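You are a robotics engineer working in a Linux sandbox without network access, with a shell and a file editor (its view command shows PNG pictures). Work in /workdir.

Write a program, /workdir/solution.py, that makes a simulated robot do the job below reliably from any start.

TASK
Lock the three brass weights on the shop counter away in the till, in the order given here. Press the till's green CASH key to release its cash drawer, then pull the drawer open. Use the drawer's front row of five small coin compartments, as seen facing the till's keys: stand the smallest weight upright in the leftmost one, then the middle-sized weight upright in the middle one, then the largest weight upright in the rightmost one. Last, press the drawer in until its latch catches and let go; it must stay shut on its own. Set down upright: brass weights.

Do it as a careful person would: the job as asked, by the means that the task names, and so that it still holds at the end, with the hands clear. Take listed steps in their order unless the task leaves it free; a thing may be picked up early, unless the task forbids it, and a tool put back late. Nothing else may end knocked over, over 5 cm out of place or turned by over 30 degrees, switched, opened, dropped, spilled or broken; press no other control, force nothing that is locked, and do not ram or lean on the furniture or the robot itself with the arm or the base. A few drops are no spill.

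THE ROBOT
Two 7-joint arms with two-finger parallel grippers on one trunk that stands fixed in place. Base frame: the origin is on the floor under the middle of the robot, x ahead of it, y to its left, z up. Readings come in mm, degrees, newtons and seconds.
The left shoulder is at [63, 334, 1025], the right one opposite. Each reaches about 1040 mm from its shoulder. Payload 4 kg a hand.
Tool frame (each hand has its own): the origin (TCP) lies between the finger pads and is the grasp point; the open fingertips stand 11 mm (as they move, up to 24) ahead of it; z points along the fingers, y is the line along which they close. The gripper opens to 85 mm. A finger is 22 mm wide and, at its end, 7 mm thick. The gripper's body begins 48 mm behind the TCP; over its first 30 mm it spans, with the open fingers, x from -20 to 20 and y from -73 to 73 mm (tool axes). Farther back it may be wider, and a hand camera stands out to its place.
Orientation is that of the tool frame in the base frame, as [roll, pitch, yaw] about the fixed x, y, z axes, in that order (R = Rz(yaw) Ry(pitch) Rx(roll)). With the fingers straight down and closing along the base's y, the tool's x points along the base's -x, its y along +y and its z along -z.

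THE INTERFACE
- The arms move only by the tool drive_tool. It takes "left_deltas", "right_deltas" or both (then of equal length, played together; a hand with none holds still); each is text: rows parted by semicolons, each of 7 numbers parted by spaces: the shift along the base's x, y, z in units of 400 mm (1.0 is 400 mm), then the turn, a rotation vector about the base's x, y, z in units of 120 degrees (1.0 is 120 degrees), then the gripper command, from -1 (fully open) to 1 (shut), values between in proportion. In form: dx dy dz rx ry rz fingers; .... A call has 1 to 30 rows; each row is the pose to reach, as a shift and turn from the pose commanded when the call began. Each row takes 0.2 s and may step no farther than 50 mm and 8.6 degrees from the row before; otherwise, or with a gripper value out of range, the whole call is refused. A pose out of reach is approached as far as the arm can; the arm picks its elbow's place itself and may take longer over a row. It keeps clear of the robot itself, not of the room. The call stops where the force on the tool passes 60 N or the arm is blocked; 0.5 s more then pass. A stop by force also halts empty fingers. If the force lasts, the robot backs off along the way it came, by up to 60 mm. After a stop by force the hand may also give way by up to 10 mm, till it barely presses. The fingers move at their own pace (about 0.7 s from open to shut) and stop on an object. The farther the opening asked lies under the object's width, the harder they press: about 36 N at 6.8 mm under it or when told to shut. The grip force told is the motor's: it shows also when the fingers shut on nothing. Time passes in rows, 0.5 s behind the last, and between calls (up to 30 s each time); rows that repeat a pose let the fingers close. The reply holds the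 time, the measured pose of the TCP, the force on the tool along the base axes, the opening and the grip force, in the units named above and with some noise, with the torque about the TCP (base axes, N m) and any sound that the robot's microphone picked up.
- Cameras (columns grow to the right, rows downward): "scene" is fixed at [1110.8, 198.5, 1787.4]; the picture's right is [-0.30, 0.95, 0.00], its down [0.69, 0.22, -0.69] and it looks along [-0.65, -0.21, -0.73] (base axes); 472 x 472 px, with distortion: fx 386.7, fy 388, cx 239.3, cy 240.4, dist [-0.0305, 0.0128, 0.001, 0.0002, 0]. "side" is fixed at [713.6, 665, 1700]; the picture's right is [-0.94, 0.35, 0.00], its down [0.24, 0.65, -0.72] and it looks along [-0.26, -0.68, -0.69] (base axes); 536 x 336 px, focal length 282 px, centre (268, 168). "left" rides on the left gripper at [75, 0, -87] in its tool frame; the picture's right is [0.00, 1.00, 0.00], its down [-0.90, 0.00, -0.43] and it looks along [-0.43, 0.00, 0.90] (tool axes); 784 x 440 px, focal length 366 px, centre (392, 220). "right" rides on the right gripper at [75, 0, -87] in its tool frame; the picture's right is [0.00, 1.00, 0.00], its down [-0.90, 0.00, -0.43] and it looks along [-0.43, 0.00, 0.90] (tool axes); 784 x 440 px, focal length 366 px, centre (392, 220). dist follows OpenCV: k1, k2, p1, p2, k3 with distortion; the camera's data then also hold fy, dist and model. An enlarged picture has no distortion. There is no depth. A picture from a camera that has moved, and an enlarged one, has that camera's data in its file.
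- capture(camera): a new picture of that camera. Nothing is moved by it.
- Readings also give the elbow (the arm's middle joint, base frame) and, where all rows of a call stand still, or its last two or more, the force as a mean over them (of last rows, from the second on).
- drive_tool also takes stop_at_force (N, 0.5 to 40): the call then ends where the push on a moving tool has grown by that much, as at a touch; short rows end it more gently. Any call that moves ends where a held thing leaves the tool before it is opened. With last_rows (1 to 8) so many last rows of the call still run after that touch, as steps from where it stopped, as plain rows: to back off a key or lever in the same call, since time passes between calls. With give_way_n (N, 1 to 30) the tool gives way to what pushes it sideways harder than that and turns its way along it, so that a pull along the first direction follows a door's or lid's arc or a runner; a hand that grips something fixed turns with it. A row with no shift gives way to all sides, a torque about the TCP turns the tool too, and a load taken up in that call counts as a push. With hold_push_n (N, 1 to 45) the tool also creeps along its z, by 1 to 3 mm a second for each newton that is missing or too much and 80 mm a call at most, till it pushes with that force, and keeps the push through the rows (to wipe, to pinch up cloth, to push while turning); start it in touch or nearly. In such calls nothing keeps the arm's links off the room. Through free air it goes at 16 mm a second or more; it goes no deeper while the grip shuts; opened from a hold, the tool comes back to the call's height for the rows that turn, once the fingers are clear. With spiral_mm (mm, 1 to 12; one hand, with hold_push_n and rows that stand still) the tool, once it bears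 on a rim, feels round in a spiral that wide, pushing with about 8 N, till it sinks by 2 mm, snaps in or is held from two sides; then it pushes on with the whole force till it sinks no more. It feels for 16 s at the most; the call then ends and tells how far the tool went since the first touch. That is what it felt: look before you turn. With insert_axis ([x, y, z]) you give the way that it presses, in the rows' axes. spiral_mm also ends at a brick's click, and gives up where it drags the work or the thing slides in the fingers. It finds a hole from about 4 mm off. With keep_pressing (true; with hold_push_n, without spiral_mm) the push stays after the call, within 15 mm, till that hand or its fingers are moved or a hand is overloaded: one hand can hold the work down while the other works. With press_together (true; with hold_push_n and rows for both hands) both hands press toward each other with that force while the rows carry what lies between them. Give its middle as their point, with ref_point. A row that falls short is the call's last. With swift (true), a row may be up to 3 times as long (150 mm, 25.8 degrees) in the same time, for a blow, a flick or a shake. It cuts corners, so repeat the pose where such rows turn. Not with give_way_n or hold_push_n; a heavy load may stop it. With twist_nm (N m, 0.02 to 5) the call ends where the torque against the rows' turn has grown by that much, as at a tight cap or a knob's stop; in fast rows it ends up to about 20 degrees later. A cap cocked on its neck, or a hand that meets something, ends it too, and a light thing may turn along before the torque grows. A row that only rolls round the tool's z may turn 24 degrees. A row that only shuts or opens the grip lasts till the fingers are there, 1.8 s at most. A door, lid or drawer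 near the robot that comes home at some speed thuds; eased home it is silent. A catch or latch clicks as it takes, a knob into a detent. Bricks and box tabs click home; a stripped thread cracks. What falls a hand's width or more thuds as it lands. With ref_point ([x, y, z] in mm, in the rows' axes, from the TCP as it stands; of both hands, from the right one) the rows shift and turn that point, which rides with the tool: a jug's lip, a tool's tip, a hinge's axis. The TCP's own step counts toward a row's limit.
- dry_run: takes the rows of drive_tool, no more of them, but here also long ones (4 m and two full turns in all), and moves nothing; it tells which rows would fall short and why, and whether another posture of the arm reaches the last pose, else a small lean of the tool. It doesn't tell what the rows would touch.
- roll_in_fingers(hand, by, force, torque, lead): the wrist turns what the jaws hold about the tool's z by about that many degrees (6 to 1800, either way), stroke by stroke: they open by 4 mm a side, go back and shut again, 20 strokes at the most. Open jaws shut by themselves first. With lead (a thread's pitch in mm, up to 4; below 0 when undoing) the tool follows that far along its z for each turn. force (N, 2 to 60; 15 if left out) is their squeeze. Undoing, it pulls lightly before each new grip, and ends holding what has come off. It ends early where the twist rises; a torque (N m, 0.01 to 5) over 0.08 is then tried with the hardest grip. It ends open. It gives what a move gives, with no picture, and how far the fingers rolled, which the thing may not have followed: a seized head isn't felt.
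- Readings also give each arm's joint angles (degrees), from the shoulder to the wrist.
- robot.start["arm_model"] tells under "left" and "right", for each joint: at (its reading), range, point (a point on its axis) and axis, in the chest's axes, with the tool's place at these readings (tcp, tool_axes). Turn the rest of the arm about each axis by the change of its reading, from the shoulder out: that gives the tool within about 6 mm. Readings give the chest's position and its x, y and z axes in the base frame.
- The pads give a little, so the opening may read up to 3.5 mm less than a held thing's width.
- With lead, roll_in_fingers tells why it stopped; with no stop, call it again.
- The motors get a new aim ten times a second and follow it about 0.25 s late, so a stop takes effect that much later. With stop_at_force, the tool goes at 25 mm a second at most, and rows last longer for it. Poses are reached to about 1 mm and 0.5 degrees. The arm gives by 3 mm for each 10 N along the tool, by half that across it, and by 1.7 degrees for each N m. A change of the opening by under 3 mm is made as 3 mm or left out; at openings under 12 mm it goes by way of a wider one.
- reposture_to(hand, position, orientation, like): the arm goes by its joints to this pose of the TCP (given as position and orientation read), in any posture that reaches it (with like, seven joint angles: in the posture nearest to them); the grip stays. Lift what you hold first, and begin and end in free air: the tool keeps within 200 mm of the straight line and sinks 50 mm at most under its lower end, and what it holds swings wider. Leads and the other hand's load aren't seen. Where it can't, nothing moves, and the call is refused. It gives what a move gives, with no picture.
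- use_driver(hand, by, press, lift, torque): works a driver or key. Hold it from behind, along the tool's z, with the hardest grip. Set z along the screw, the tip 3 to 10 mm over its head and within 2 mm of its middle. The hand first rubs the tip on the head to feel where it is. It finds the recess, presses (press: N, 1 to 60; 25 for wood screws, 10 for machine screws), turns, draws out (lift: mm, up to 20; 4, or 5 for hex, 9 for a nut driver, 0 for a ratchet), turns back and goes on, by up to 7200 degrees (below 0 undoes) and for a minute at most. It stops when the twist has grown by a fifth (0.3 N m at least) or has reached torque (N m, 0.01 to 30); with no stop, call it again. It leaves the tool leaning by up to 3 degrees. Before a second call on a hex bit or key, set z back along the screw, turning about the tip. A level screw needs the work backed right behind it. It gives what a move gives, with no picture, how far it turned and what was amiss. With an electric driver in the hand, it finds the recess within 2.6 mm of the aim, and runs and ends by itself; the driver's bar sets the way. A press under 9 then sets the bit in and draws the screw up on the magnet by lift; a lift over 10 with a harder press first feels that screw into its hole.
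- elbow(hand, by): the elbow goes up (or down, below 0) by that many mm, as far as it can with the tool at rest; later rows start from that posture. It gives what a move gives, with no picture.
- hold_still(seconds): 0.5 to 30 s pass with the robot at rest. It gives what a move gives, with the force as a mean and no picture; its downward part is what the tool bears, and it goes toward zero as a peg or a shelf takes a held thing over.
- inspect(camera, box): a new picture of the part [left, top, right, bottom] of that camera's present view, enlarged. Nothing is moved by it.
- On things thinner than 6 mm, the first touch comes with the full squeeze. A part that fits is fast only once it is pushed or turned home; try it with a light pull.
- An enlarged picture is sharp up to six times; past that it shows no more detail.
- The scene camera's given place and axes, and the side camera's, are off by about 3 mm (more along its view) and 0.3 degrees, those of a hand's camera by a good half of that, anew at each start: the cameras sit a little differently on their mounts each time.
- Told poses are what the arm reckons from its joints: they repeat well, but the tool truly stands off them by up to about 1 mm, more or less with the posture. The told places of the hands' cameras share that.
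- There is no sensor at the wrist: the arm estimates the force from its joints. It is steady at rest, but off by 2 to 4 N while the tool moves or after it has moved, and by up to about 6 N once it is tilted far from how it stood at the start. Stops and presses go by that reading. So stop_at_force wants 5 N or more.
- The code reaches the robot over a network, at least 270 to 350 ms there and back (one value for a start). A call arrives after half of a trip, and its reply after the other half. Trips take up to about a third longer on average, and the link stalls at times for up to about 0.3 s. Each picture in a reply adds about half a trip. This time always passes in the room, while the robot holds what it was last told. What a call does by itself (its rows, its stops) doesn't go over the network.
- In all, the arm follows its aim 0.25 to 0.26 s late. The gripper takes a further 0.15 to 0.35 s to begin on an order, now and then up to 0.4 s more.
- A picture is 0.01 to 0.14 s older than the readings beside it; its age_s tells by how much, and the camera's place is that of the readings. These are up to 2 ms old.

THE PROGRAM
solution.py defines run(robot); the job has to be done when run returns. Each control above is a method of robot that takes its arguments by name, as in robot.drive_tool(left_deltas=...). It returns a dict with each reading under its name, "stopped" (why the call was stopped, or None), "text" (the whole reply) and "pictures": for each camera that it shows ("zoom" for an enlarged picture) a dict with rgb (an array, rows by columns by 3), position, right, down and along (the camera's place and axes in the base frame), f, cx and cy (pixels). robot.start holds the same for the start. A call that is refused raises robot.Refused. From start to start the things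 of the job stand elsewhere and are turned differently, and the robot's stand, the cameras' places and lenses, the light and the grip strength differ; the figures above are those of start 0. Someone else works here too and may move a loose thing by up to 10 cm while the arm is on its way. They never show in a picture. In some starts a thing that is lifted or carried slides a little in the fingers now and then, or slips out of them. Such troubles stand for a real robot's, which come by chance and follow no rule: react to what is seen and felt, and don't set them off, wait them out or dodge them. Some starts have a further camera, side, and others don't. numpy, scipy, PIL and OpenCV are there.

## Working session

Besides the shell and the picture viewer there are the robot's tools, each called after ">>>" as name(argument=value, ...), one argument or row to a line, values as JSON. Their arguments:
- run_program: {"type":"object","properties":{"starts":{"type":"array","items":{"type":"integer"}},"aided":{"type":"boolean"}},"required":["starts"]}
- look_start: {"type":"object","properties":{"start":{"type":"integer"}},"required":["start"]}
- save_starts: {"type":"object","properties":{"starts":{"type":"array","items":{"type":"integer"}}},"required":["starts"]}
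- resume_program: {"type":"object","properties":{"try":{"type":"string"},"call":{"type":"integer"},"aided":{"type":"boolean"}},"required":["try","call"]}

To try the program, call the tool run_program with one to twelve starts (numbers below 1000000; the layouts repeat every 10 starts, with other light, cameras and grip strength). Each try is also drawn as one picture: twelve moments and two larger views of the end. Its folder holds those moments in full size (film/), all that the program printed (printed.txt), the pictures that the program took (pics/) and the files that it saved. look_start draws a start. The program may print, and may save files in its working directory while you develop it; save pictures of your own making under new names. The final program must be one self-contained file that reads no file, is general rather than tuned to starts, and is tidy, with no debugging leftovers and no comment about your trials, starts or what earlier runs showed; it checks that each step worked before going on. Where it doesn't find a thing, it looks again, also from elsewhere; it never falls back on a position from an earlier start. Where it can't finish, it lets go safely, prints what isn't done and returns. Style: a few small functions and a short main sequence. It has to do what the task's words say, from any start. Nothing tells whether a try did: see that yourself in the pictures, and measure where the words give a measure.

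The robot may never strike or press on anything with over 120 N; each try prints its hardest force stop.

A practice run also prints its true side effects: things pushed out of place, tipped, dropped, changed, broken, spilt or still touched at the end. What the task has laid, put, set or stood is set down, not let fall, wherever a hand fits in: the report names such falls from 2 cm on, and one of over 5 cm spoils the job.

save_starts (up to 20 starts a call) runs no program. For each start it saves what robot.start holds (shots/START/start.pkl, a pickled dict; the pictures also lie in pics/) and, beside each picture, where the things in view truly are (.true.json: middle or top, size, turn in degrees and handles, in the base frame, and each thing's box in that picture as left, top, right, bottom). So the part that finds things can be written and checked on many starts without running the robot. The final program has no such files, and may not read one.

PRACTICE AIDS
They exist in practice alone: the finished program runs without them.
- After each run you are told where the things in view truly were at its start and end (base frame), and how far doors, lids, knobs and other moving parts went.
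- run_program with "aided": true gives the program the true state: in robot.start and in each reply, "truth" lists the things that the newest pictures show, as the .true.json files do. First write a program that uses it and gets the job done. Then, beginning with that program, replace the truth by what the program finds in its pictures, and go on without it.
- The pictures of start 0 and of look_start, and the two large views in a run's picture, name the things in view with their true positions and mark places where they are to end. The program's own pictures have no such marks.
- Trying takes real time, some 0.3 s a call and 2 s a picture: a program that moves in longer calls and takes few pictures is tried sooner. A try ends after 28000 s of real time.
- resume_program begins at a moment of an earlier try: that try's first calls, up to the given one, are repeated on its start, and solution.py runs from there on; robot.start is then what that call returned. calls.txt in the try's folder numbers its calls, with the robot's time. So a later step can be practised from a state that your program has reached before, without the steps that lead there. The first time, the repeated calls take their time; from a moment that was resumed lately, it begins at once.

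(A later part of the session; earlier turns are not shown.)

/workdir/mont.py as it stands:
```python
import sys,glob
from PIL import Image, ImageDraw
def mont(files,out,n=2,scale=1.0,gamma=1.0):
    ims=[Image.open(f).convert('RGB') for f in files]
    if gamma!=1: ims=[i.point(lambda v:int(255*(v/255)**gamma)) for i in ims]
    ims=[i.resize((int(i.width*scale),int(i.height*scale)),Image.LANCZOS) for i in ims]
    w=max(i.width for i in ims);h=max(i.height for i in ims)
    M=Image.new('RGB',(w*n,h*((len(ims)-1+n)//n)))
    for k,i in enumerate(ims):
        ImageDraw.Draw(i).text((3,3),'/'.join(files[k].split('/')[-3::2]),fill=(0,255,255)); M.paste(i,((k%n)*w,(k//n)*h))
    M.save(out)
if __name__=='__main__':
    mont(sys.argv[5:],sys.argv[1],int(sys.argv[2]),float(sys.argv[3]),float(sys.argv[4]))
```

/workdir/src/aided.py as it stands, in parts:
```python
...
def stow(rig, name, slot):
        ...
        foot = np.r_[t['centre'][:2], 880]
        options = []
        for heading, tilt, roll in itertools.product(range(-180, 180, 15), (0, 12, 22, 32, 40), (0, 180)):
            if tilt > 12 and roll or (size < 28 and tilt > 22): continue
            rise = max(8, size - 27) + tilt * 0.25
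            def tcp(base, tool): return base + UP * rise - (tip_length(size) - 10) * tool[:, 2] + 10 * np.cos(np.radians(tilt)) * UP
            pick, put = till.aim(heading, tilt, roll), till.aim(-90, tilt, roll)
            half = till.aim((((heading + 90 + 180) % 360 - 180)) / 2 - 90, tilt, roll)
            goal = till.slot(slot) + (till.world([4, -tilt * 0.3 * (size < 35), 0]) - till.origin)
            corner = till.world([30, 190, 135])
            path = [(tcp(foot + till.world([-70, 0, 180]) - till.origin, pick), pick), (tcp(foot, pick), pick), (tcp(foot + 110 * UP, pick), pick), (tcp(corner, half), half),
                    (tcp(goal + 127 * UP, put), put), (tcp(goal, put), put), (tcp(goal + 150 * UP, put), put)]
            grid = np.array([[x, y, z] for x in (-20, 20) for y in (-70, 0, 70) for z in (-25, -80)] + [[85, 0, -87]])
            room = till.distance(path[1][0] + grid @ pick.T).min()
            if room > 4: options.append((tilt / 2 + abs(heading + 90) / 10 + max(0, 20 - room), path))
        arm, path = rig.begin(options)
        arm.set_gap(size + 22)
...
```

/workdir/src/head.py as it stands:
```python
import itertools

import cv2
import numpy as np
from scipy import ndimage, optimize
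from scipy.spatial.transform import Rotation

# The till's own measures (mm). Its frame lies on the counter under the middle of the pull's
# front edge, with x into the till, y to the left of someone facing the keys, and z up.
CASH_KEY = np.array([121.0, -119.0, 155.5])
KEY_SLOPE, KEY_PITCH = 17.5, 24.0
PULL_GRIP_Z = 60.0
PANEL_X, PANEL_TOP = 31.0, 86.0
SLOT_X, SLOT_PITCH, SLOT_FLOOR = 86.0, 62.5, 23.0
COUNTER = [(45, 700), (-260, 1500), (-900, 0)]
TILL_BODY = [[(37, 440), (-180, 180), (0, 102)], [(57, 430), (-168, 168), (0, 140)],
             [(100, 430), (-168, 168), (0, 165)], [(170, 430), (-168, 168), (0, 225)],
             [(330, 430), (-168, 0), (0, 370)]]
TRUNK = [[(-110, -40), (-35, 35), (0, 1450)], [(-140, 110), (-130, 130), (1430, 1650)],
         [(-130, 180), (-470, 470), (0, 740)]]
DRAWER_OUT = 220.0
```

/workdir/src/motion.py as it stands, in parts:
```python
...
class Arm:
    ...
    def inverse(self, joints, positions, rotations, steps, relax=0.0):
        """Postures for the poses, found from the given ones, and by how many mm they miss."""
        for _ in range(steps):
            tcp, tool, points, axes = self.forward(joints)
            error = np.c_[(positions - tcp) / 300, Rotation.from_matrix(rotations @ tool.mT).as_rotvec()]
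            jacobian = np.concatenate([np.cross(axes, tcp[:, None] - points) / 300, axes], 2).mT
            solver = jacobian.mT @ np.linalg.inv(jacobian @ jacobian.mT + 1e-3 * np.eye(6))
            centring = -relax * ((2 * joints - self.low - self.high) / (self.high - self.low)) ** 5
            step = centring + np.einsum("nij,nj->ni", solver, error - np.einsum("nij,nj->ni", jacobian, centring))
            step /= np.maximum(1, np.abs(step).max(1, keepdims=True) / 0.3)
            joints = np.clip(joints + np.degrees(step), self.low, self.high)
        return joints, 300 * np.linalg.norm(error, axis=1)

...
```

>>> run_program(
  starts=[0,4],
  aided=true,
)

```text
start 0: the program crashed; ended at 11 s after 5 calls; force stops 0; side effects: none; picture: runs/008_start0/film.png
truly, at the start (base frame, mm): till cash key middle [667.0, -289.0, 1034.0], slid to -0.0 (shut 0.0, open 2.0); till cash drawer middle [715.0, -170.0, 916.0], slid to 0.0 (shut 0.0, open 300.0); small brass weight middle [670.0, 69.0, 897.0], turned 90.0 degrees; left till coin slot top [632.0, -45.0, 903.0], turned -90.0 degrees; middle brass weight middle [650.0, 359.0, 902.0], turned 90.0 degrees; large brass weight middle [650.0, 269.0, 910.0], turned 90.0 degrees; right till coin slot top [632.0, -295.0, 903.0], turned -90.0 degrees
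truly, at the end (base frame, mm): till cash key middle [667.0, -289.0, 1034.0], slid to -0.0 (shut 0.0, open 2.0); till cash drawer middle [715.0, -170.0, 916.0], slid to 0.0 (shut 0.0, open 300.0); small brass weight middle [670.0, 69.0, 897.0], turned 90.0 degrees; left till coin slot top [632.0, -45.0, 903.0], turned -90.0 degrees; middle brass weight middle [650.0, 359.0, 902.0], turned 90.0 degrees; large brass weight middle [650.0, 269.0, 910.0], turned 90.0 degrees; right till coin slot top [632.0, -295.0, 903.0], turned -90.0 degrees; rubber stamp middle [640.0, 169.0, 919.0], turned 90.0 degrees; till one key middle [690.0, -145.0, 1041.0], slid to -0.0 (shut 0.0, open 2.0); tongs middle [814.0, 184.0, 895.0], turned 180.0 degrees; till five key middle [713.0, -169.0, 1048.0], slid to -0.0 (shut 0.0, open 2.0); order card middle [720.0, 459.0, 881.0], turned -90.0 degrees
truly, parts that move: till cash key slides from 0 (shut) to 2 (open) mm: -0 at the start, -0 to -0 on the way, -0 at the end; till cash drawer slides from 0 (shut) to 300 (open) mm: 0 at the start, 0 to 0 on the way, 0 at the end; till five key slides from 0 (shut) to 2 (open) mm: -0 at the start, -0 to -0 on the way, -0 at the end; till one key slides from 0 (shut) to 2 (open) mm: -0 at the start, -0 to -0 on the way, -0 at the end; till void key slides from 0 (shut) to 2 (open) mm: -0 at the start, -0 to -0 on the way, -0 at the end
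chosen right 9 23.628946602454207 0.0 19
repose left [ 199.8  619.7 1260.3] [  1.6  -8.5  54.1  71.9   8.4 103.1  85.3] [  1.8  -8.6  54.4  71.9   8.4 103.   85.5] None 3.9
repose right [ 646.6 -194.1 1151.9] [ 13.8  24.8 -25.   70.5  47.6  72.9 -91.9] [ 11.9  24.8 -27.9  70.8  48.8  73.2 -92.7] None 7.4
chosen right 16 21.19608051081196 3.0 11
repose right [ 581.8  161.3 1150.2] [ 46.2  44.  -32.6  40.3  59.3  83.1 -66. ] [ 46.   43.8 -32.8  40.7  59.4  82.9 -66.1] None 10.5
Traceback (most recent call last):
  File "solution.py", line 412, in run
    truth(robot, arm.hand)
    ~~~~~^^^^^^^^^^^^^^^^^
  File "solution.py", line 272, in truth
    log('TRUTH', r['time'], [(t['name'][:6], t['centre'], t.get('tilt'), t.get('now')) for t in r['truth'] if 'brass' in t['name'] or 'cash drawer' in t['name']])
                 ~^^^^^^^^
KeyError: 'time'

start 4: the program crashed; ended at 19 s after 5 calls; force stops 0; side effects: none; picture: runs/008_start4/film.png
truly, at the start (base frame, mm): till cash key middle [676.0, 267.0, 1034.0], slid to -0.0 (shut 0.0, open 2.0); till cash drawer middle [626.0, 385.0, 916.0], slid to 0.0 (shut 0.0, open 300.0); small brass weight middle [445.0, 502.0, 897.0], turned 135.0 degrees; middle brass weight middle [226.0, 693.0, 902.0], turned 135.0 degrees; large brass weight middle [290.0, 629.0, 910.0], turned 135.0 degrees; till one key middle [590.0, 385.0, 1041.0], slid to -0.0 (shut 0.0, open 2.0); rubber stamp middle [354.0, 552.0, 919.0], turned 135.0 degrees; till five key middle [624.0, 385.0, 1048.0], slid to -0.0 (shut 0.0, open 2.0)
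truly, at the end (base frame, mm): till cash key middle [676.0, 267.0, 1034.0], slid to -0.0 (shut 0.0, open 2.0); till cash drawer middle [626.0, 385.0, 916.0], slid to 0.0 (shut 0.0, open 300.0); small brass weight middle [445.0, 502.0, 897.0], turned 135.0 degrees; middle brass weight middle [226.0, 693.0, 902.0], turned 135.0 degrees; large brass weight middle [290.0, 629.0, 910.0], turned 135.0 degrees; rubber stamp middle [354.0, 552.0, 919.0], turned 135.0 degrees; till one key middle [590.0, 385.0, 1041.0], slid to -0.0 (shut 0.0, open 2.0); tongs middle [466.0, 685.0, 895.0], turned -135.0 degrees; till five key middle [624.0, 385.0, 1048.0], slid to -0.0 (shut 0.0, open 2.0); order card middle [205.0, 813.0, 881.0], turned -45.0 degrees; till void key middle [725.0, 316.0, 1056.0], slid to -0.0 (shut 0.0, open 2.0); shop counter fourth drawer middle [526.0, 523.0, 750.0], slid to 0.0 (shut 0.0, open 340.0)
truly, parts that move: till cash key slides from 0 (shut) to 2 (open) mm: -0 at the start, -0 to -0 on the way, -0 at the end; till cash drawer slides from 0 (shut) to 300 (open) mm: 0 at the start, 0 to 0 on the way, 0 at the end; till one key slides from 0 (shut) to 2 (open) mm: -0 at the start, -0 to -0 on the way, -0 at the end; till five key slides from 0 (shut) to 2 (open) mm: -0 at the start, -0 to -0 on the way, -0 at the end; till void key slides from 0 (shut) to 2 (open) mm: -0 at the start, -0 to -0 on the way, -0 at the end; shop counter fourth drawer slides from 0 (shut) to 340 (open) mm: 0 at the start, 0 to 0 on the way, 0 at the end
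chosen left 8 23.218325946247795 0.0 19
repose right [ 199.6 -620.1 1260. ] [-114.2   -2.7  -44.4   69.4   -3.6  102.7 -126.4] [-112.7   -2.8  -42.9   69.6   -3.7  102.6 -126.4] None 9.8
repose left [ 603.4  297.7 1149.9] [ -7.1  23.9 -48.4  80.4  60.6  82.6 -91.2] [ -9.4  25.  -52.7  80.4  62.5  84.1 -92.2] None 14.4
chosen left 15 23.92006489679087 0.0 17
repose left [ 370.5  567.6 1167.9] [-46.8   3.  -29.7  87.   26.   83.  -74.2] [-50.3   3.3 -33.6  86.8  26.4  83.3 -74.6] None 17.9
Traceback (most recent call last):
  File "solution.py", line 412, in run
    truth(robot, arm.hand)
    ~~~~~^^^^^^^^^^^^^^^^^
  File "solution.py", line 272, in truth
    log('TRUTH', r['time'], [(t['name'][:6], t['centre'], t.get('tilt'), t.get('now')) for t in r['truth'] if 'brass' in t['name'] or 'cash drawer' in t['name']])
                 ~^^^^^^^^
KeyError: 'time'
```

```bash
cd /workdir; cat > src/dev.py <<'E'

def log(*a):
    np.set_printoptions(precision=1, suppress=True, linewidth=200)
    with open('log.txt', 'a') as f: print(*a, file=f)
E
sed -i "s/log('TRUTH', r\['time'\], /log('TRUTH', sorted(__import__('os').listdir('pics'))[-1], /" src/aided.py
python3 - <<'E'
s=open('src/motion.py').read()
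s=s.replace('''            centring = -relax * ((2 * joints - self.low - self.high) / (self.high - self.low)) ** 5
''','''            off_middle = (2 * joints - self.low - self.high) / (self.high - self.low)
            centring = -relax * (off_middle ** 5 + off_middle * [0, 0, 2, 0, 0, 0, 0])
''')
open('src/motion.py','w').write(s)
E
cat src/head.py src/dev.py src/motion.py src/aided.py > solution.py;python3 fake.py 0 1 6 8 9| paste -sd'|' | sed 's/chosen //g; s/==/\n==/g; s/\.0//g'
```

```text
== 0|right 9 23 0|right 16 21 3
Traceback (most recent call last):
  File "/workdir/fake.py", line 27, in <module>
    try:S.run(Fake(int(n)))
        ~~~~~^^^^^^^^^^^^^^
  File "/workdir/solution.py", line 413, in run
    truth(robot, arm.hand)
    ~~~~~^^^^^^^^^^^^^^^^^
  File "/workdir/solution.py", line 273, in truth
    log('TRUTH', sorted(__import__('os').listdir('pics'))[-1], [(t['name'][:6], t['centre'], t.get('tilt'), t.get('now')) for t in r['truth'] if 'brass' in t['name'] or 'cash drawer' in t['name']])
                 ~~~~~~~~~~~~~~~~~~~~~~~~~~~~~~~~~~~~~~~~^^^^
IndexError: list index out of range
```

>>> run_program(
  starts=[0,4],
  aided=true,
)

```text
start 0: the program ran to its end; ended at 316 s after 137 calls; force stops 0; side effects: none; picture: runs/009_start0/film.png
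truly, at the start (base frame, mm): till cash key middle [667.0, -289.0, 1034.0], slid to -0.0 (shut 0.0, open 2.0); till cash drawer middle [715.0, -170.0, 916.0], slid to 0.0 (shut 0.0, open 300.0); small brass weight middle [670.0, 69.0, 897.0], turned 90.0 degrees; left till coin slot top [632.0, -45.0, 903.0], turned -90.0 degrees; middle brass weight middle [650.0, 359.0, 902.0], turned 90.0 degrees; large brass weight middle [650.0, 269.0, 910.0], turned 90.0 degrees; right till coin slot top [632.0, -295.0, 903.0], turned -90.0 degrees
truly, at the end (base frame, mm): till cash key middle [667.0, -289.0, 1034.0], slid to -0.0 (shut 0.0, open 2.0); till cash drawer middle [715.0, -170.0, 916.0], slid to -0.0 (shut 0.0, open 300.0); small brass weight middle [637.0, -48.0, 920.0], turned 90.0 degrees; middle brass weight middle [636.0, -174.0, 925.0], turned 78.0 degrees; large brass weight middle [637.0, -295.0, 933.0], turned 91.0 degrees; till one key middle [690.0, -145.0, 1041.0], slid to -0.0 (shut 0.0, open 2.0); till five key middle [713.0, -169.0, 1048.0], slid to -0.0 (shut 0.0, open 2.0); till void key middle [736.0, -289.0, 1056.0], slid to -0.0 (shut 0.0, open 2.0); rubber stamp middle [640.0, 169.0, 919.0], turned 90.0 degrees
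truly, parts that move: till cash key slides from 0 (shut) to 2 (open) mm: -0 at the start, -0 to 1.4 on the way, -0 at the end; till cash drawer slides from 0 (shut) to 300 (open) mm: 0 at the start, 0 to 220.4 on the way, -0 at the end; till five key slides from 0 (shut) to 2 (open) mm: -0 at the start, -0 to -0 on the way, -0 at the end; till one key slides from 0 (shut) to 2 (open) mm: -0 at the start, -0 to -0 on the way, -0 at the end; till void key slides from 0 (shut) to 2 (open) mm: -0 at the start, -0 to -0 on the way, -0 at the end; shop counter fourth drawer slides from 0 (shut) to 340 (open) mm: 0 at the start, 0 to 0 on the way, 0 at the end

start 4: the program ran to its end; ended at 300 s after 133 calls; force stops 0; side effects: none; picture: runs/009_start4/film.png
truly, at the start (base frame, mm): till cash key middle [676.0, 267.0, 1034.0], slid to -0.0 (shut 0.0, open 2.0); till cash drawer middle [626.0, 385.0, 916.0], slid to 0.0 (shut 0.0, open 300.0); small brass weight middle [445.0, 502.0, 897.0], turned 135.0 degrees; middle brass weight middle [226.0, 693.0, 902.0], turned 135.0 degrees; large brass weight middle [290.0, 629.0, 910.0], turned 135.0 degrees; till one key middle [590.0, 385.0, 1041.0], slid to -0.0 (shut 0.0, open 2.0); rubber stamp middle [354.0, 552.0, 919.0], turned 135.0 degrees; till five key middle [624.0, 385.0, 1048.0], slid to -0.0 (shut 0.0, open 2.0)
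truly, at the end (base frame, mm): till cash key middle [676.0, 267.0, 1034.0], slid to -0.0 (shut 0.0, open 2.0); till cash drawer middle [626.0, 385.0, 916.0], slid to -0.0 (shut 0.0, open 300.0); small brass weight middle [485.0, 416.0, 920.0], turned 135.0 degrees; middle brass weight middle [571.0, 330.0, 925.0], turned 135.0 degrees; third till coin slot top [567.0, 327.0, 903.0], turned -45.0 degrees; large brass weight middle [659.0, 242.0, 933.0], turned 135.0 degrees; right till coin slot top [656.0, 239.0, 903.0], turned -45.0 degrees; till one key middle [590.0, 385.0, 1041.0], slid to -0.0 (shut 0.0, open 2.0); till five key middle [624.0, 385.0, 1048.0], slid to -0.0 (shut 0.0, open 2.0); till void key middle [725.0, 316.0, 1056.0], slid to -0.0 (shut 0.0, open 2.0); rubber stamp middle [354.0, 552.0, 919.0], turned 135.0 degrees
truly, parts that move: till cash key slides from 0 (shut) to 2 (open) mm: -0 at the start, -0 to 1.4 on the way, -0 at the end; till cash drawer slides from 0 (shut) to 300 (open) mm: 0 at the start, 0 to 219.3 on the way, -0 at the end; till one key slides from 0 (shut) to 2 (open) mm: -0 at the start, -0 to -0 on the way, -0 at the end; till five key slides from 0 (shut) to 2 (open) mm: -0 at the start, -0 to -0 on the way, -0 at the end; till void key slides from 0 (shut) to 2 (open) mm: -0 at the start, -0 to -0 on the way, -0 at the end; shop counter fourth drawer slides from 0 (shut) to 340 (open) mm: 0 at the start, 0 to 0 on the way, 0 at the end
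```

```bash
cd /workdir; cat > short.py <<'E'
import sys,re
for l in open(sys.argv[1]):
    l=re.sub(r'\[[^\[\]]*\] (?=gap)','',l.rstrip()); l=re.sub(r'\s+',' ',l)
    l=l.replace("stopped in row","STOP").replace("the force on the tool changed by as much as was asked; the commanded pose now lies on the row's line, as far along as the","").replace("'",'')
    print(l[:230])
E
python3 short.py runs/009_start0/log.txt | grep -v "^ drive.*\[\]$" | grep -v ^repose | grep -v ^chosen;  python3 short.py runs/009_start4/log.txt | grep -E "LOST|MOVED|landed|heard|reach|home"
```

```text
TRUTH 006_right.png [(till c, [715.0, -170.0, 916.0], None, 0.0), (small , [670.0, 69.0, 897.0], 0, None), (middle, [650.0, 359.0, 902.0], 0, None), (large , [650.0, 269.0, 910.0], 0, None)]
TRUTH 010_left.png [(till c, [715.0, -170.0, 916.0], None, 0.0), (small , [670.0, 69.0, 897.0], 0, None), (middle, [650.0, 359.0, 902.0], 0, None), (large , [650.0, 269.0, 910.0], 0, None)]
 drive right [ 659.3 -290.7 1056.6] gap 0.0 F [-1.4, 1.3, 0.0] 38.1 [heard: click, "STOP 9 (right hand): the force on the tool changed by as much as was asked; the commanded pose now lies on the rows line, as far along as t"]
click True
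TRUTH 039_scene.png [(till c, [647.0, -170.0, 916.0], None, 68.5), (small , [670.0, 69.0, 897.0], 0, None), (middle, [650.0, 359.0, 902.0], 0, None), (large , [650.0, 269.0, 910.0], 0, None)]
out 218.8
TRUTH 056_scene.png [(till c, [496.0, -170.0, 916.0], None, 218.8), (small , [670.0, 69.0, 897.0], 0, None), (middle, [650.0, 359.0, 902.0], 0, None), (large , [650.0, 269.0, 910.0], 0, None)]
TRUTH 060_left.png [(till c, [496.0, -170.0, 916.0], None, 218.8), (small , [670.0, 69.0, 897.0], 0, None), (middle, [650.0, 359.0, 902.0], 0, None), (large , [650.0, 269.0, 910.0], 0, None)]
TRUTH 067_left.png [(till c, [496.0, -170.0, 916.0], None, 218.8), (small , [670.0, 69.0, 897.0], 0, None), (middle, [650.0, 359.0, 902.0], 0, None), (large , [650.0, 269.0, 910.0], 0, None)]
TRUTH 070_left.png [(till c, [496.0, -170.0, 916.0], None, 218.8), (small , [670.0, 69.0, 897.0], 0, None), (middle, [650.0, 359.0, 902.0], 0, None), (large , [650.0, 269.0, 910.0], 0, None)]
TRUTH 074_left.png [(till c, [496.0, -170.0, 916.0], None, 218.8), (small , [670.0, 69.0, 1006.0], 0, None), (middle, [650.0, 359.0, 902.0], 0, None), (large , [650.0, 269.0, 910.0], 0, None)]
TRUTH 078_left.png [(till c, [496.0, -170.0, 916.0], None, 218.8), (small , [416.0, -48.0, 1046.0], 1, None), (middle, [650.0, 359.0, 902.0], 0, None), (large , [650.0, 269.0, 910.0], 0, None)]
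 drive left [417.9 -45.7 938.3] gap 23.4 F [-3.4, 2.4, 1.6] 157.7 ["STOP 17 (left hand): the force on the tool changed by as much as was asked; the commanded pose now lies on the rows line, as far along as t"]
landed [ 0.7 -0. 0.8]
TRUTH 082_left.png [(till c, [496.0, -170.0, 916.0], None, 218.7), (small , [418.0, -48.0, 920.0], 0, None), (middle, [650.0, 359.0, 902.0], 0, None), (large , [650.0, 269.0, 910.0], 0, None)]
TRUTH 090_left.png [(till c, [496.0, -170.0, 916.0], None, 218.7), (small , [418.0, -48.0, 920.0], 0, None), (middle, [650.0, 359.0, 902.0], 0, None), (large , [650.0, 269.0, 910.0], 0, None)]
TRUTH 093_left.png [(till c, [496.0, -170.0, 916.0], None, 218.7), (small , [418.0, -48.0, 920.0], 0, None), (middle, [650.0, 359.0, 902.0], 0, None), (large , [650.0, 269.0, 910.0], 0, None)]
TRUTH 101_left.png [(till c, [496.0, -170.0, 916.0], None, 218.7), (small , [418.0, -48.0, 920.0], 0, None), (middle, [650.0, 359.0, 902.0], 0, None), (large , [650.0, 269.0, 910.0], 0, None)]
TRUTH 103_left.png [(till c, [496.0, -170.0, 916.0], None, 218.7), (small , [418.0, -48.0, 920.0], 0, None), (middle, [650.0, 359.0, 902.0], 0, None), (large , [650.0, 269.0, 910.0], 0, None)]
TRUTH 108_left.png [(till c, [496.0, -170.0, 916.0], None, 218.7), (small , [418.0, -48.0, 920.0], 0, None), (middle, [650.0, 359.0, 1011.0], 0, None), (large , [650.0, 269.0, 910.0], 0, None)]
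TRUTH 112_left.png [(till c, [496.0, -170.0, 916.0], None, 218.7), (small , [418.0, -48.0, 920.0], 0, None), (middle, [417.0, -174.0, 1052.0], 0, None), (large , [650.0, 269.0, 910.0], 0, None)]
 drive left [ 417. -170.9 937.2] gap 31.5 F [-2.1, 1.4, -0.3] 215.9 ["STOP 17 (left hand): the force on the tool changed by as much as was asked; the commanded pose now lies on the rows line, as far along as t"]
landed [-0.2 -0.1 0.2]
TRUTH 115_left.png [(till c, [496.0, -170.0, 916.0], None, 218.7), (small , [418.0, -48.0, 920.0], 0, None), (middle, [417.0, -174.0, 925.0], 0, None), (large , [650.0, 269.0, 910.0], 0, None)]
TRUTH 123_left.png [(till c, [495.0, -170.0, 916.0], None, 219.8), (small , [417.0, -48.0, 920.0], 0, None), (middle, [416.0, -174.0, 925.0], 0, None), (large , [650.0, 269.0, 910.0], 0, None)]
TRUTH 126_left.png [(till c, [495.0, -170.0, 916.0], None, 219.8), (small , [417.0, -48.0, 920.0], 0, None), (middle, [416.0, -174.0, 925.0], 0, None), (large , [650.0, 269.0, 910.0], 0, None)]
TRUTH 133_left.png [(till c, [495.0, -170.0, 916.0], None, 219.8), (small , [417.0, -48.0, 920.0], 0, None), (middle, [416.0, -174.0, 925.0], 0, None), (large , [650.0, 269.0, 910.0], 0, None)]
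TRUTH 136_left.png [(till c, [495.0, -170.0, 916.0], None, 219.8), (small , [417.0, -48.0, 920.0], 0, None), (middle, [416.0, -174.0, 925.0], 0, None), (large , [650.0, 269.0, 910.0], 0, None)]
TRUTH 140_left.png [(till c, [495.0, -170.0, 916.0], None, 219.8), (small , [417.0, -48.0, 920.0], 0, None), (middle, [416.0, -174.0, 925.0], 0, None), (large , [651.0, 270.0, 1018.0], 0, None)]
TRUTH 143_left.png [(till c, [495.0, -170.0, 916.0], None, 219.8), (small , [417.0, -48.0, 920.0], 0, None), (middle, [416.0, -174.0, 925.0], 0, None), (large , [417.0, -294.0, 1058.0], 0, None)]
 drive left [ 417.5 -290.4 946.3] gap 40.9 F [-0.9, -0.5, -0.5] 269.1 ["STOP 17 (left hand): the force on the tool changed by as much as was asked; the commanded pose now lies on the rows line, as far along as t"]
landed [0.3 0. 1.2]
TRUTH 147_left.png [(till c, [495.0, -170.0, 916.0], None, 219.8), (small , [417.0, -48.0, 920.0], 0, None), (middle, [416.0, -174.0, 925.0], 0, None), (large , [417.0, -295.0, 933.0], 0, None)]
TRUTH 155_left.png [(till c, [495.0, -170.0, 916.0], None, 220.4), (small , [416.0, -48.0, 920.0], 0, None), (middle, [415.0, -174.0, 925.0], 0, None), (large , [416.0, -295.0, 933.0], 0, None)]
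 drive right [ 528.9 -129.7 957.2] gap 0.0 F [-3.0, -1.7, -0.3] 311.6 [heard: click, "STOP 12 (right hand): the force on the tool changed by as much as was asked; the commanded pose now lies on the rows line, as far along as "]
home [-14.1 0.3 1.3]
TRUTH 165_scene.png [(till c, [715.0, -170.0, 916.0], None, -0.0), (small , [637.0, -48.0, 920.0], 0, None), (middle, [636.0, -174.0, 925.0], 0, None), (large , [637.0, -295.0, 933.0], 0, None)]
 drive left [ 670.8 259.9 1056.1] gap 0.0 F [-0.7, -1.9, 4.4] 33.3 [heard: click, "STOP 9 (left hand): the force on the tool changed by as much as was asked; the commanded pose now lies on the rows line, as far along as th"]
landed [-0. -0.2 0.1]
landed [-0. 0.2 0.6]
landed [0.1 0.2 0.8]
 drive left [494.4 254.3 956.4] gap 0.0 F [-1.9, -2.4, 0.9] 295.1 [heard: click, "STOP 12 (left hand): the force on the tool changed by as much as was asked; the commanded pose now lies on the rows line, as far along as t"]
home [-13.4 -0.1 0.5]
```

```bash
cd /workdir; python3 mont.py my/a.png 3 0.66 1 runs/009_start0/pics/{006_right,010_left,060_left,067_left,070_left,074_left,078_left,082_left,090_left,136_left,143_left,155_left}.png; sed -i 's/goal = till.slot(slot) + (till.world(\[4,/goal = till.slot(slot) + (till.world([6 if size < 35 else 4,/' src/aided.py; cat src/head.py src/dev.py src/motion.py src/aided.py > solution.py
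```

```text
(no output)
```

View /workdir/my/a.png

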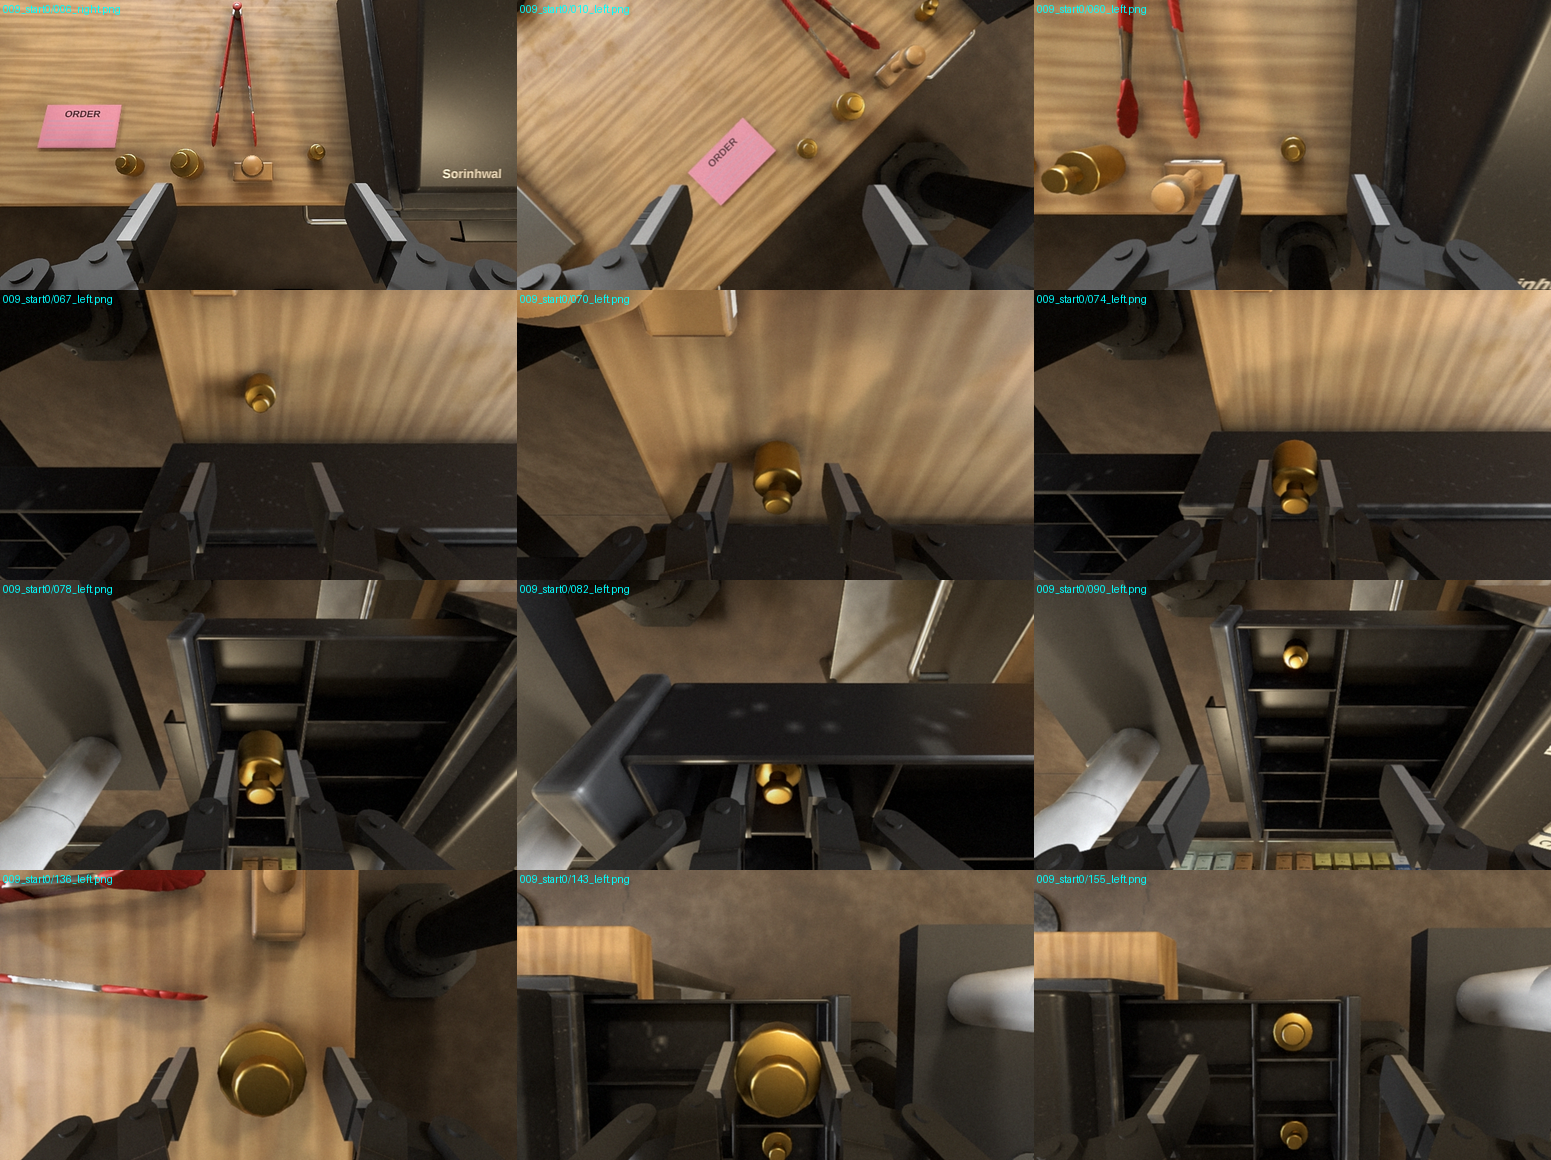

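>>> run_program(
  starts=[1,2,3,6,8,9],
  aided=true,
)

```text
start 1: the program ran to its end; ended at 316 s after 137 calls; force stops 0; side effects: none; picture: runs/010_start1/film.png
truly, at the start (base frame, mm): till cash key middle [717.0, -339.0, 1034.0], slid to -0.0 (shut 0.0, open 2.0); till cash drawer middle [765.0, -220.0, 916.0], slid to 0.0 (shut 0.0, open 300.0); small brass weight middle [720.0, 10.0, 897.0], turned 90.0 degrees; middle brass weight middle [700.0, 300.0, 902.0], turned 90.0 degrees; large brass weight middle [700.0, 210.0, 910.0], turned 90.0 degrees
truly, at the end (base frame, mm): till cash key middle [717.0, -339.0, 1034.0], slid to -0.0 (shut 0.0, open 2.0); till cash drawer middle [765.0, -220.0, 916.0], slid to -0.0 (shut 0.0, open 300.0); small brass weight middle [689.0, -101.0, 920.0], turned 75.0 degrees; middle brass weight middle [689.0, -228.0, 925.0], turned 74.0 degrees; large brass weight middle [690.0, -345.0, 933.0], turned 75.0 degrees; till one key middle [740.0, -195.0, 1041.0], slid to -0.0 (shut 0.0, open 2.0); till five key middle [763.0, -219.0, 1048.0], slid to -0.0 (shut 0.0, open 2.0); till void key middle [786.0, -339.0, 1056.0], slid to -0.0 (shut 0.0, open 2.0); rubber stamp middle [690.0, 110.0, 919.0], turned 90.0 degrees
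truly, parts that move: till cash key slides from 0 (shut) to 2 (open) mm: -0 at the start, -0 to 1.4 on the way, -0 at the end; till cash drawer slides from 0 (shut) to 300 (open) mm: 0 at the start, 0 to 225 on the way, -0 at the end; till five key slides from 0 (shut) to 2 (open) mm: -0 at the start, -0 to -0 on the way, -0 at the end; till one key slides from 0 (shut) to 2 (open) mm: -0 at the start, -0 to -0 on the way, -0 at the end; till void key slides from 0 (shut) to 2 (open) mm: -0 at the start, -0 to -0 on the way, -0 at the end; shop counter fourth drawer slides from 0 (shut) to 340 (open) mm: 0 at the start, 0 to 0 on the way, 0 at the end; shop counter third drawer slides from 0 (shut) to 340 (open) mm: 0 at the start, 0 to 0 on the way, 0 at the end

start 2: the program crashed; ended at 152 s after 57 calls; force stops 0; side effects: none; picture: runs/010_start2/film.png
truly, at the start (base frame, mm): till cash key middle [617.0, -289.0, 1034.0], slid to -0.0 (shut 0.0, open 2.0); till cash drawer middle [665.0, -170.0, 916.0], slid to 0.0 (shut 0.0, open 300.0); small brass weight middle [620.0, 83.0, 897.0], turned 90.0 degrees; left till coin slot top [583.0, -45.0, 903.0], turned -90.0 degrees; middle brass weight middle [600.0, 373.0, 902.0], turned 90.0 degrees; large brass weight middle [600.0, 283.0, 910.0], turned 90.0 degrees; till one key middle [640.0, -145.0, 1041.0], slid to -0.0 (shut 0.0, open 2.0); till five key middle [663.0, -169.0, 1048.0], slid to -0.0 (shut 0.0, open 2.0); rubber stamp middle [590.0, 183.0, 919.0], turned 90.0 degrees; till void key middle [686.0, -289.0, 1056.0], slid to -0.0 (shut 0.0, open 2.0)
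truly, at the end (base frame, mm): till cash key middle [617.0, -289.0, 1034.0], slid to -0.0 (shut 0.0, open 2.0); till cash drawer middle [445.0, -170.0, 916.0], slid to 220.1 (shut 0.0, open 300.0); small brass weight middle [694.0, 40.0, 897.0], turned 82.0 degrees; left till coin slot top [362.0, -45.0, 903.0], turned -90.0 degrees; middle brass weight middle [600.0, 373.0, 902.0], turned 90.0 degrees; third till coin slot top [362.0, -170.0, 903.0], turned -90.0 degrees; large brass weight middle [600.0, 283.0, 910.0], turned 90.0 degrees; right till coin slot top [362.0, -295.0, 903.0], turned -90.0 degrees; rubber stamp middle [590.0, 183.0, 919.0], turned 90.0 degrees; tongs middle [764.0, 199.0, 895.0], turned -180.0 degrees; till one key middle [640.0, -145.0, 1041.0], slid to -0.0 (shut 0.0, open 2.0); till five key middle [663.0, -169.0, 1048.0], slid to -0.0 (shut 0.0, open 2.0); shop counter fourth drawer middle [691.0, -2.0, 750.0], slid to 0.0 (shut 0.0, open 340.0); till void key middle [686.0, -289.0, 1056.0], slid to -0.0 (shut 0.0, open 2.0); order card middle [670.0, 473.0, 881.0], turned -90.0 degrees
truly, parts that move: till cash key slides from 0 (shut) to 2 (open) mm: -0 at the start, -0 to 1.4 on the way, -0 at the end; till cash drawer slides from 0 (shut) to 300 (open) mm: 0 at the start, 0 to 220.1 on the way, 220.1 at the end; till one key slides from 0 (shut) to 2 (open) mm: -0 at the start, -0 to -0 on the way, -0 at the end; till five key slides from 0 (shut) to 2 (open) mm: -0 at the start, -0 to -0 on the way, -0 at the end; till void key slides from 0 (shut) to 2 (open) mm: -0 at the start, -0 to -0 on the way, -0 at the end; shop counter fourth drawer slides from 0 (shut) to 340 (open) mm: 0 at the start, 0 to 0 on the way, 0 at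 the end
Traceback (most recent call last):
  File "solution.py", line 418, in run
    stow(rig, name + ' brass weight', slot)
    ~~~~^^^^^^^^^^^^^^^^^^^^^^^^^^^^^^^^^^^
  File "solution.py", line 358, in stow
    arm, path = rig.begin(options)
                ~~~~~~~~~^^^^^^^^^
  File "solution.py", line 268, in begin
    raise Unfinished("no arm reaches there")
<run_path>.Unfinished: no arm reaches there

start 3: the program ran to its end; ended at 357 s after 164 calls; force stops 0; side effects: weight tipped; picture: runs/010_start3/film.png
truly, at the start (base frame, mm): till cash key middle [667.0, -339.0, 1034.0], slid to -0.0 (shut 0.0, open 2.0); till cash drawer middle [715.0, -220.0, 916.0], slid to 0.0 (shut 0.0, open 300.0); small brass weight middle [670.0, 150.0, 897.0], turned 90.0 degrees; left till coin slot top [632.0, -95.0, 903.0], turned -90.0 degrees; middle brass weight middle [650.0, 440.0, 902.0], turned 90.0 degrees; third till coin slot top [632.0, -220.0, 903.0], turned -90.0 degrees; large brass weight middle [650.0, 350.0, 910.0], turned 90.0 degrees; right till coin slot top [632.0, -345.0, 903.0], turned -90.0 degrees
truly, at the end (base frame, mm): till cash key middle [667.0, -339.0, 1034.0], slid to -0.0 (shut 0.0, open 2.0); till cash drawer middle [715.0, -220.0, 916.0], slid to -0.0 (shut 0.0, open 300.0); small brass weight middle [638.0, -98.0, 920.0], turned 90.0 degrees; middle brass weight middle [638.0, -223.0, 925.0], turned 99.0 degrees; large brass weight middle [629.0, -349.0, 923.0], turned 92.0 degrees; till one key middle [690.0, -195.0, 1041.0], slid to -0.0 (shut 0.0, open 2.0); till five key middle [713.0, -219.0, 1048.0], slid to -0.0 (shut 0.0, open 2.0); till void key middle [736.0, -339.0, 1056.0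], slid to -0.0 (shut 0.0, open 2.0)
truly, parts that move: till cash key slides from 0 (shut) to 2 (open) mm: -0 at the start, -0 to 2 on the way, -0 at the end; till cash drawer slides from 0 (shut) to 300 (open) mm: 0 at the start, 0 to 219.1 on the way, -0 at the end; till five key slides from 0 (shut) to 2 (open) mm: -0 at the start, -0 to -0 on the way, -0 at the end; till one key slides from 0 (shut) to 2 (open) mm: -0 at the start, -0 to -0 on the way, -0 at the end; till void key slides from 0 (shut) to 2 (open) mm: -0 at the start, -0 to -0 on the way, -0 at the end; shop counter fourth drawer slides from 0 (shut) to 340 (open) mm: 0 at the start, 0 to 0 on the way, 0 at the end; shop counter third drawer slides from 0 (shut) to 340 (open) mm: 0 at the start, 0 to 0 on the way, 0 at the end

start 6: the program ran to its end; ended at 289 s after 135 calls; force stops 0; side effects: none; picture: runs/010_start6/film.png
truly, at the start (base frame, mm): till cash key middle [717.0, -389.0, 1034.0], slid to -0.0 (shut 0.0, open 2.0); till cash drawer middle [765.0, -270.0, 916.0], slid to 0.0 (shut 0.0, open 300.0); small brass weight middle [720.0, 113.0, 897.0], turned 90.0 degrees; middle brass weight middle [700.0, 403.0, 902.0], turned 90.0 degrees; large brass weight middle [700.0, 313.0, 910.0], turned 90.0 degrees
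truly, at the end (base frame, mm): till cash key middle [717.0, -389.0, 1034.0], slid to -0.0 (shut 0.0, open 2.0); till cash drawer middle [765.0, -270.0, 916.0], slid to -0.0 (shut 0.0, open 300.0); small brass weight middle [688.0, -151.0, 920.0], turned 75.0 degrees; middle brass weight middle [689.0, -281.0, 925.0], turned 59.0 degrees; large brass weight middle [688.0, -395.0, 933.0], turned 90.0 degrees; till one key middle [740.0, -245.0, 1041.0], slid to -0.0 (shut 0.0, open 2.0); till five key middle [763.0, -269.0, 1048.0], slid to -0.0 (shut 0.0, open 2.0); till void key middle [786.0, -389.0, 1056.0], slid to -0.0 (shut 0.0, open 2.0)
truly, parts that move: till cash key slides from 0 (shut) to 2 (open) mm: -0 at the start, -0 to 2 on the way, -0 at the end; till cash drawer slides from 0 (shut) to 300 (open) mm: 0 at the start, 0 to 222.3 on the way, -0 at the end; till five key slides from 0 (shut) to 2 (open) mm: -0 at the start, -0 to -0 on the way, -0 at the end; till one key slides from 0 (shut) to 2 (open) mm: -0 at the start, -0 to -0 on the way, -0 at the end; till void key slides from 0 (shut) to 2 (open) mm: -0 at the start, -0 to -0 on the way, -0 at the end; shop counter fourth drawer slides from 0 (shut) to 340 (open) mm: 0 at the start, 0 to 0 on the way, 0 at the end; shop counter third drawer slides from 0 (shut) to 340 (open) mm: 0 at the start, 0 to 0 on the way, 0 at the end

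start 8: the program ran to its end; ended at 319 s after 155 calls; force stops 0; side effects: weight tipped; picture: runs/010_start8/film.png
truly, at the start (base frame, mm): till cash key middle [747.0, 267.0, 1034.0], slid to -0.0 (shut 0.0, open 2.0); till cash drawer middle [697.0, 385.0, 916.0], slid to 0.0 (shut 0.0, open 300.0); small brass weight middle [515.0, 503.0, 897.0], turned 135.0 degrees; middle brass weight middle [296.0, 694.0, 902.0], turned 135.0 degrees; large brass weight middle [359.0, 631.0, 910.0], turned 135.0 degrees; right till coin slot top [726.0, 239.0, 903.0], turned -45.0 degrees
truly, at the end (base frame, mm): till cash key middle [747.0, 267.0, 1034.0], slid to -0.0 (shut 0.0, open 2.0); till cash drawer middle [697.0, 385.0, 916.0], slid to -0.0 (shut 0.0, open 300.0); middle brass weight middle [642.0, 332.0, 925.0], turned 135.0 degrees; large brass weight middle [729.0, 241.0, 933.0], turned 138.0 degrees; right till coin slot top [726.0, 239.0, 903.0], turned -45.0 degrees; till one key middle [661.0, 385.0, 1041.0], slid to -0.0 (shut 0.0, open 2.0); till five key middle [694.0, 385.0, 1048.0], slid to -0.0 (shut 0.0, open 2.0); till void key middle [795.0, 316.0, 1056.0], slid to -0.0 (shut 0.0, open 2.0); rubber stamp middle [423.0, 553.0, 919.0], turned 135.0 degrees
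truly, parts that move: till cash key slides from 0 (shut) to 2 (open) mm: -0 at the start, -0 to 1.5 on the way, -0 at the end; till cash drawer slides from 0 (shut) to 300 (open) mm: 0 at the start, 0 to 220 on the way, -0 at the end; till five key slides from 0 (shut) to 2 (open) mm: -0 at the start, -0 to -0 on the way, -0 at the end; till one key slides from 0 (shut) to 2 (open) mm: -0 at the start, -0 to -0 on the way, -0 at the end; till void key slides from 0 (shut) to 2 (open) mm: -0 at the start, -0 to -0 on the way, -0 at the end; shop counter fourth drawer slides from 0 (shut) to 340 (open) mm: 0 at the start, 0 to 0 on the way, 0 at the end

start 9: the program ran to its end; ended at 311 s after 135 calls; force stops 0; side effects: none; picture: runs/010_start9/film.png
truly, at the start (base frame, mm): till cash key middle [617.0, -389.0, 1034.0], slid to -0.0 (shut 0.0, open 2.0); till cash drawer middle [665.0, -270.0, 916.0], slid to 0.0 (shut 0.0, open 300.0); small brass weight middle [620.0, 105.0, 897.0], turned 90.0 degrees; middle brass weight middle [600.0, 395.0, 902.0], turned 90.0 degrees; large brass weight middle [600.0, 305.0, 910.0], turned 90.0 degrees; rubber stamp middle [590.0, 205.0, 919.0], turned 90.0 degrees; order card middle [670.0, 495.0, 881.0], turned -90.0 degrees
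truly, at the end (base frame, mm): till cash key middle [617.0, -389.0, 1034.0], slid to -0.0 (shut 0.0, open 2.0); till cash drawer middle [665.0, -270.0, 916.0], slid to -0.0 (shut 0.0, open 300.0); small brass weight middle [588.0, -148.0, 920.0], turned 90.0 degrees; middle brass weight middle [588.0, -274.0, 925.0], turned 90.0 degrees; large brass weight middle [587.0, -395.0, 933.0], turned 90.0 degrees; till one key middle [640.0, -245.0, 1041.0], slid to -0.0 (shut 0.0, open 2.0); till five key middle [663.0, -269.0, 1048.0], slid to -0.0 (shut 0.0, open 2.0); till void key middle [686.0, -389.0, 1056.0], slid to -0.0 (shut 0.0, open 2.0)
truly, parts that move: till cash key slides from 0 (shut) to 2 (open) mm: -0 at the start, -0 to 1.6 on the way, -0 at the end; till cash drawer slides from 0 (shut) to 300 (open) mm: 0 at the start, 0 to 223.8 on the way, -0 at the end; till five key slides from 0 (shut) to 2 (open) mm: -0 at the start, -0 to -0 on the way, -0 at the end; till one key slides from 0 (shut) to 2 (open) mm: -0 at the start, -0 to -0 on the way, -0 at the end; till void key slides from 0 (shut) to 2 (open) mm: -0 at the start, -0 to -0 on the way, -0 at the end; shop counter fourth drawer slides from 0 (shut) to 340 (open) mm: 0 at the start, 0 to 0 on the way, 0 at the end; shop counter third drawer slides from 0 (shut) to 340 (open) mm: 0 at the start, 0 to 0 on the way, 0 at the end
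```

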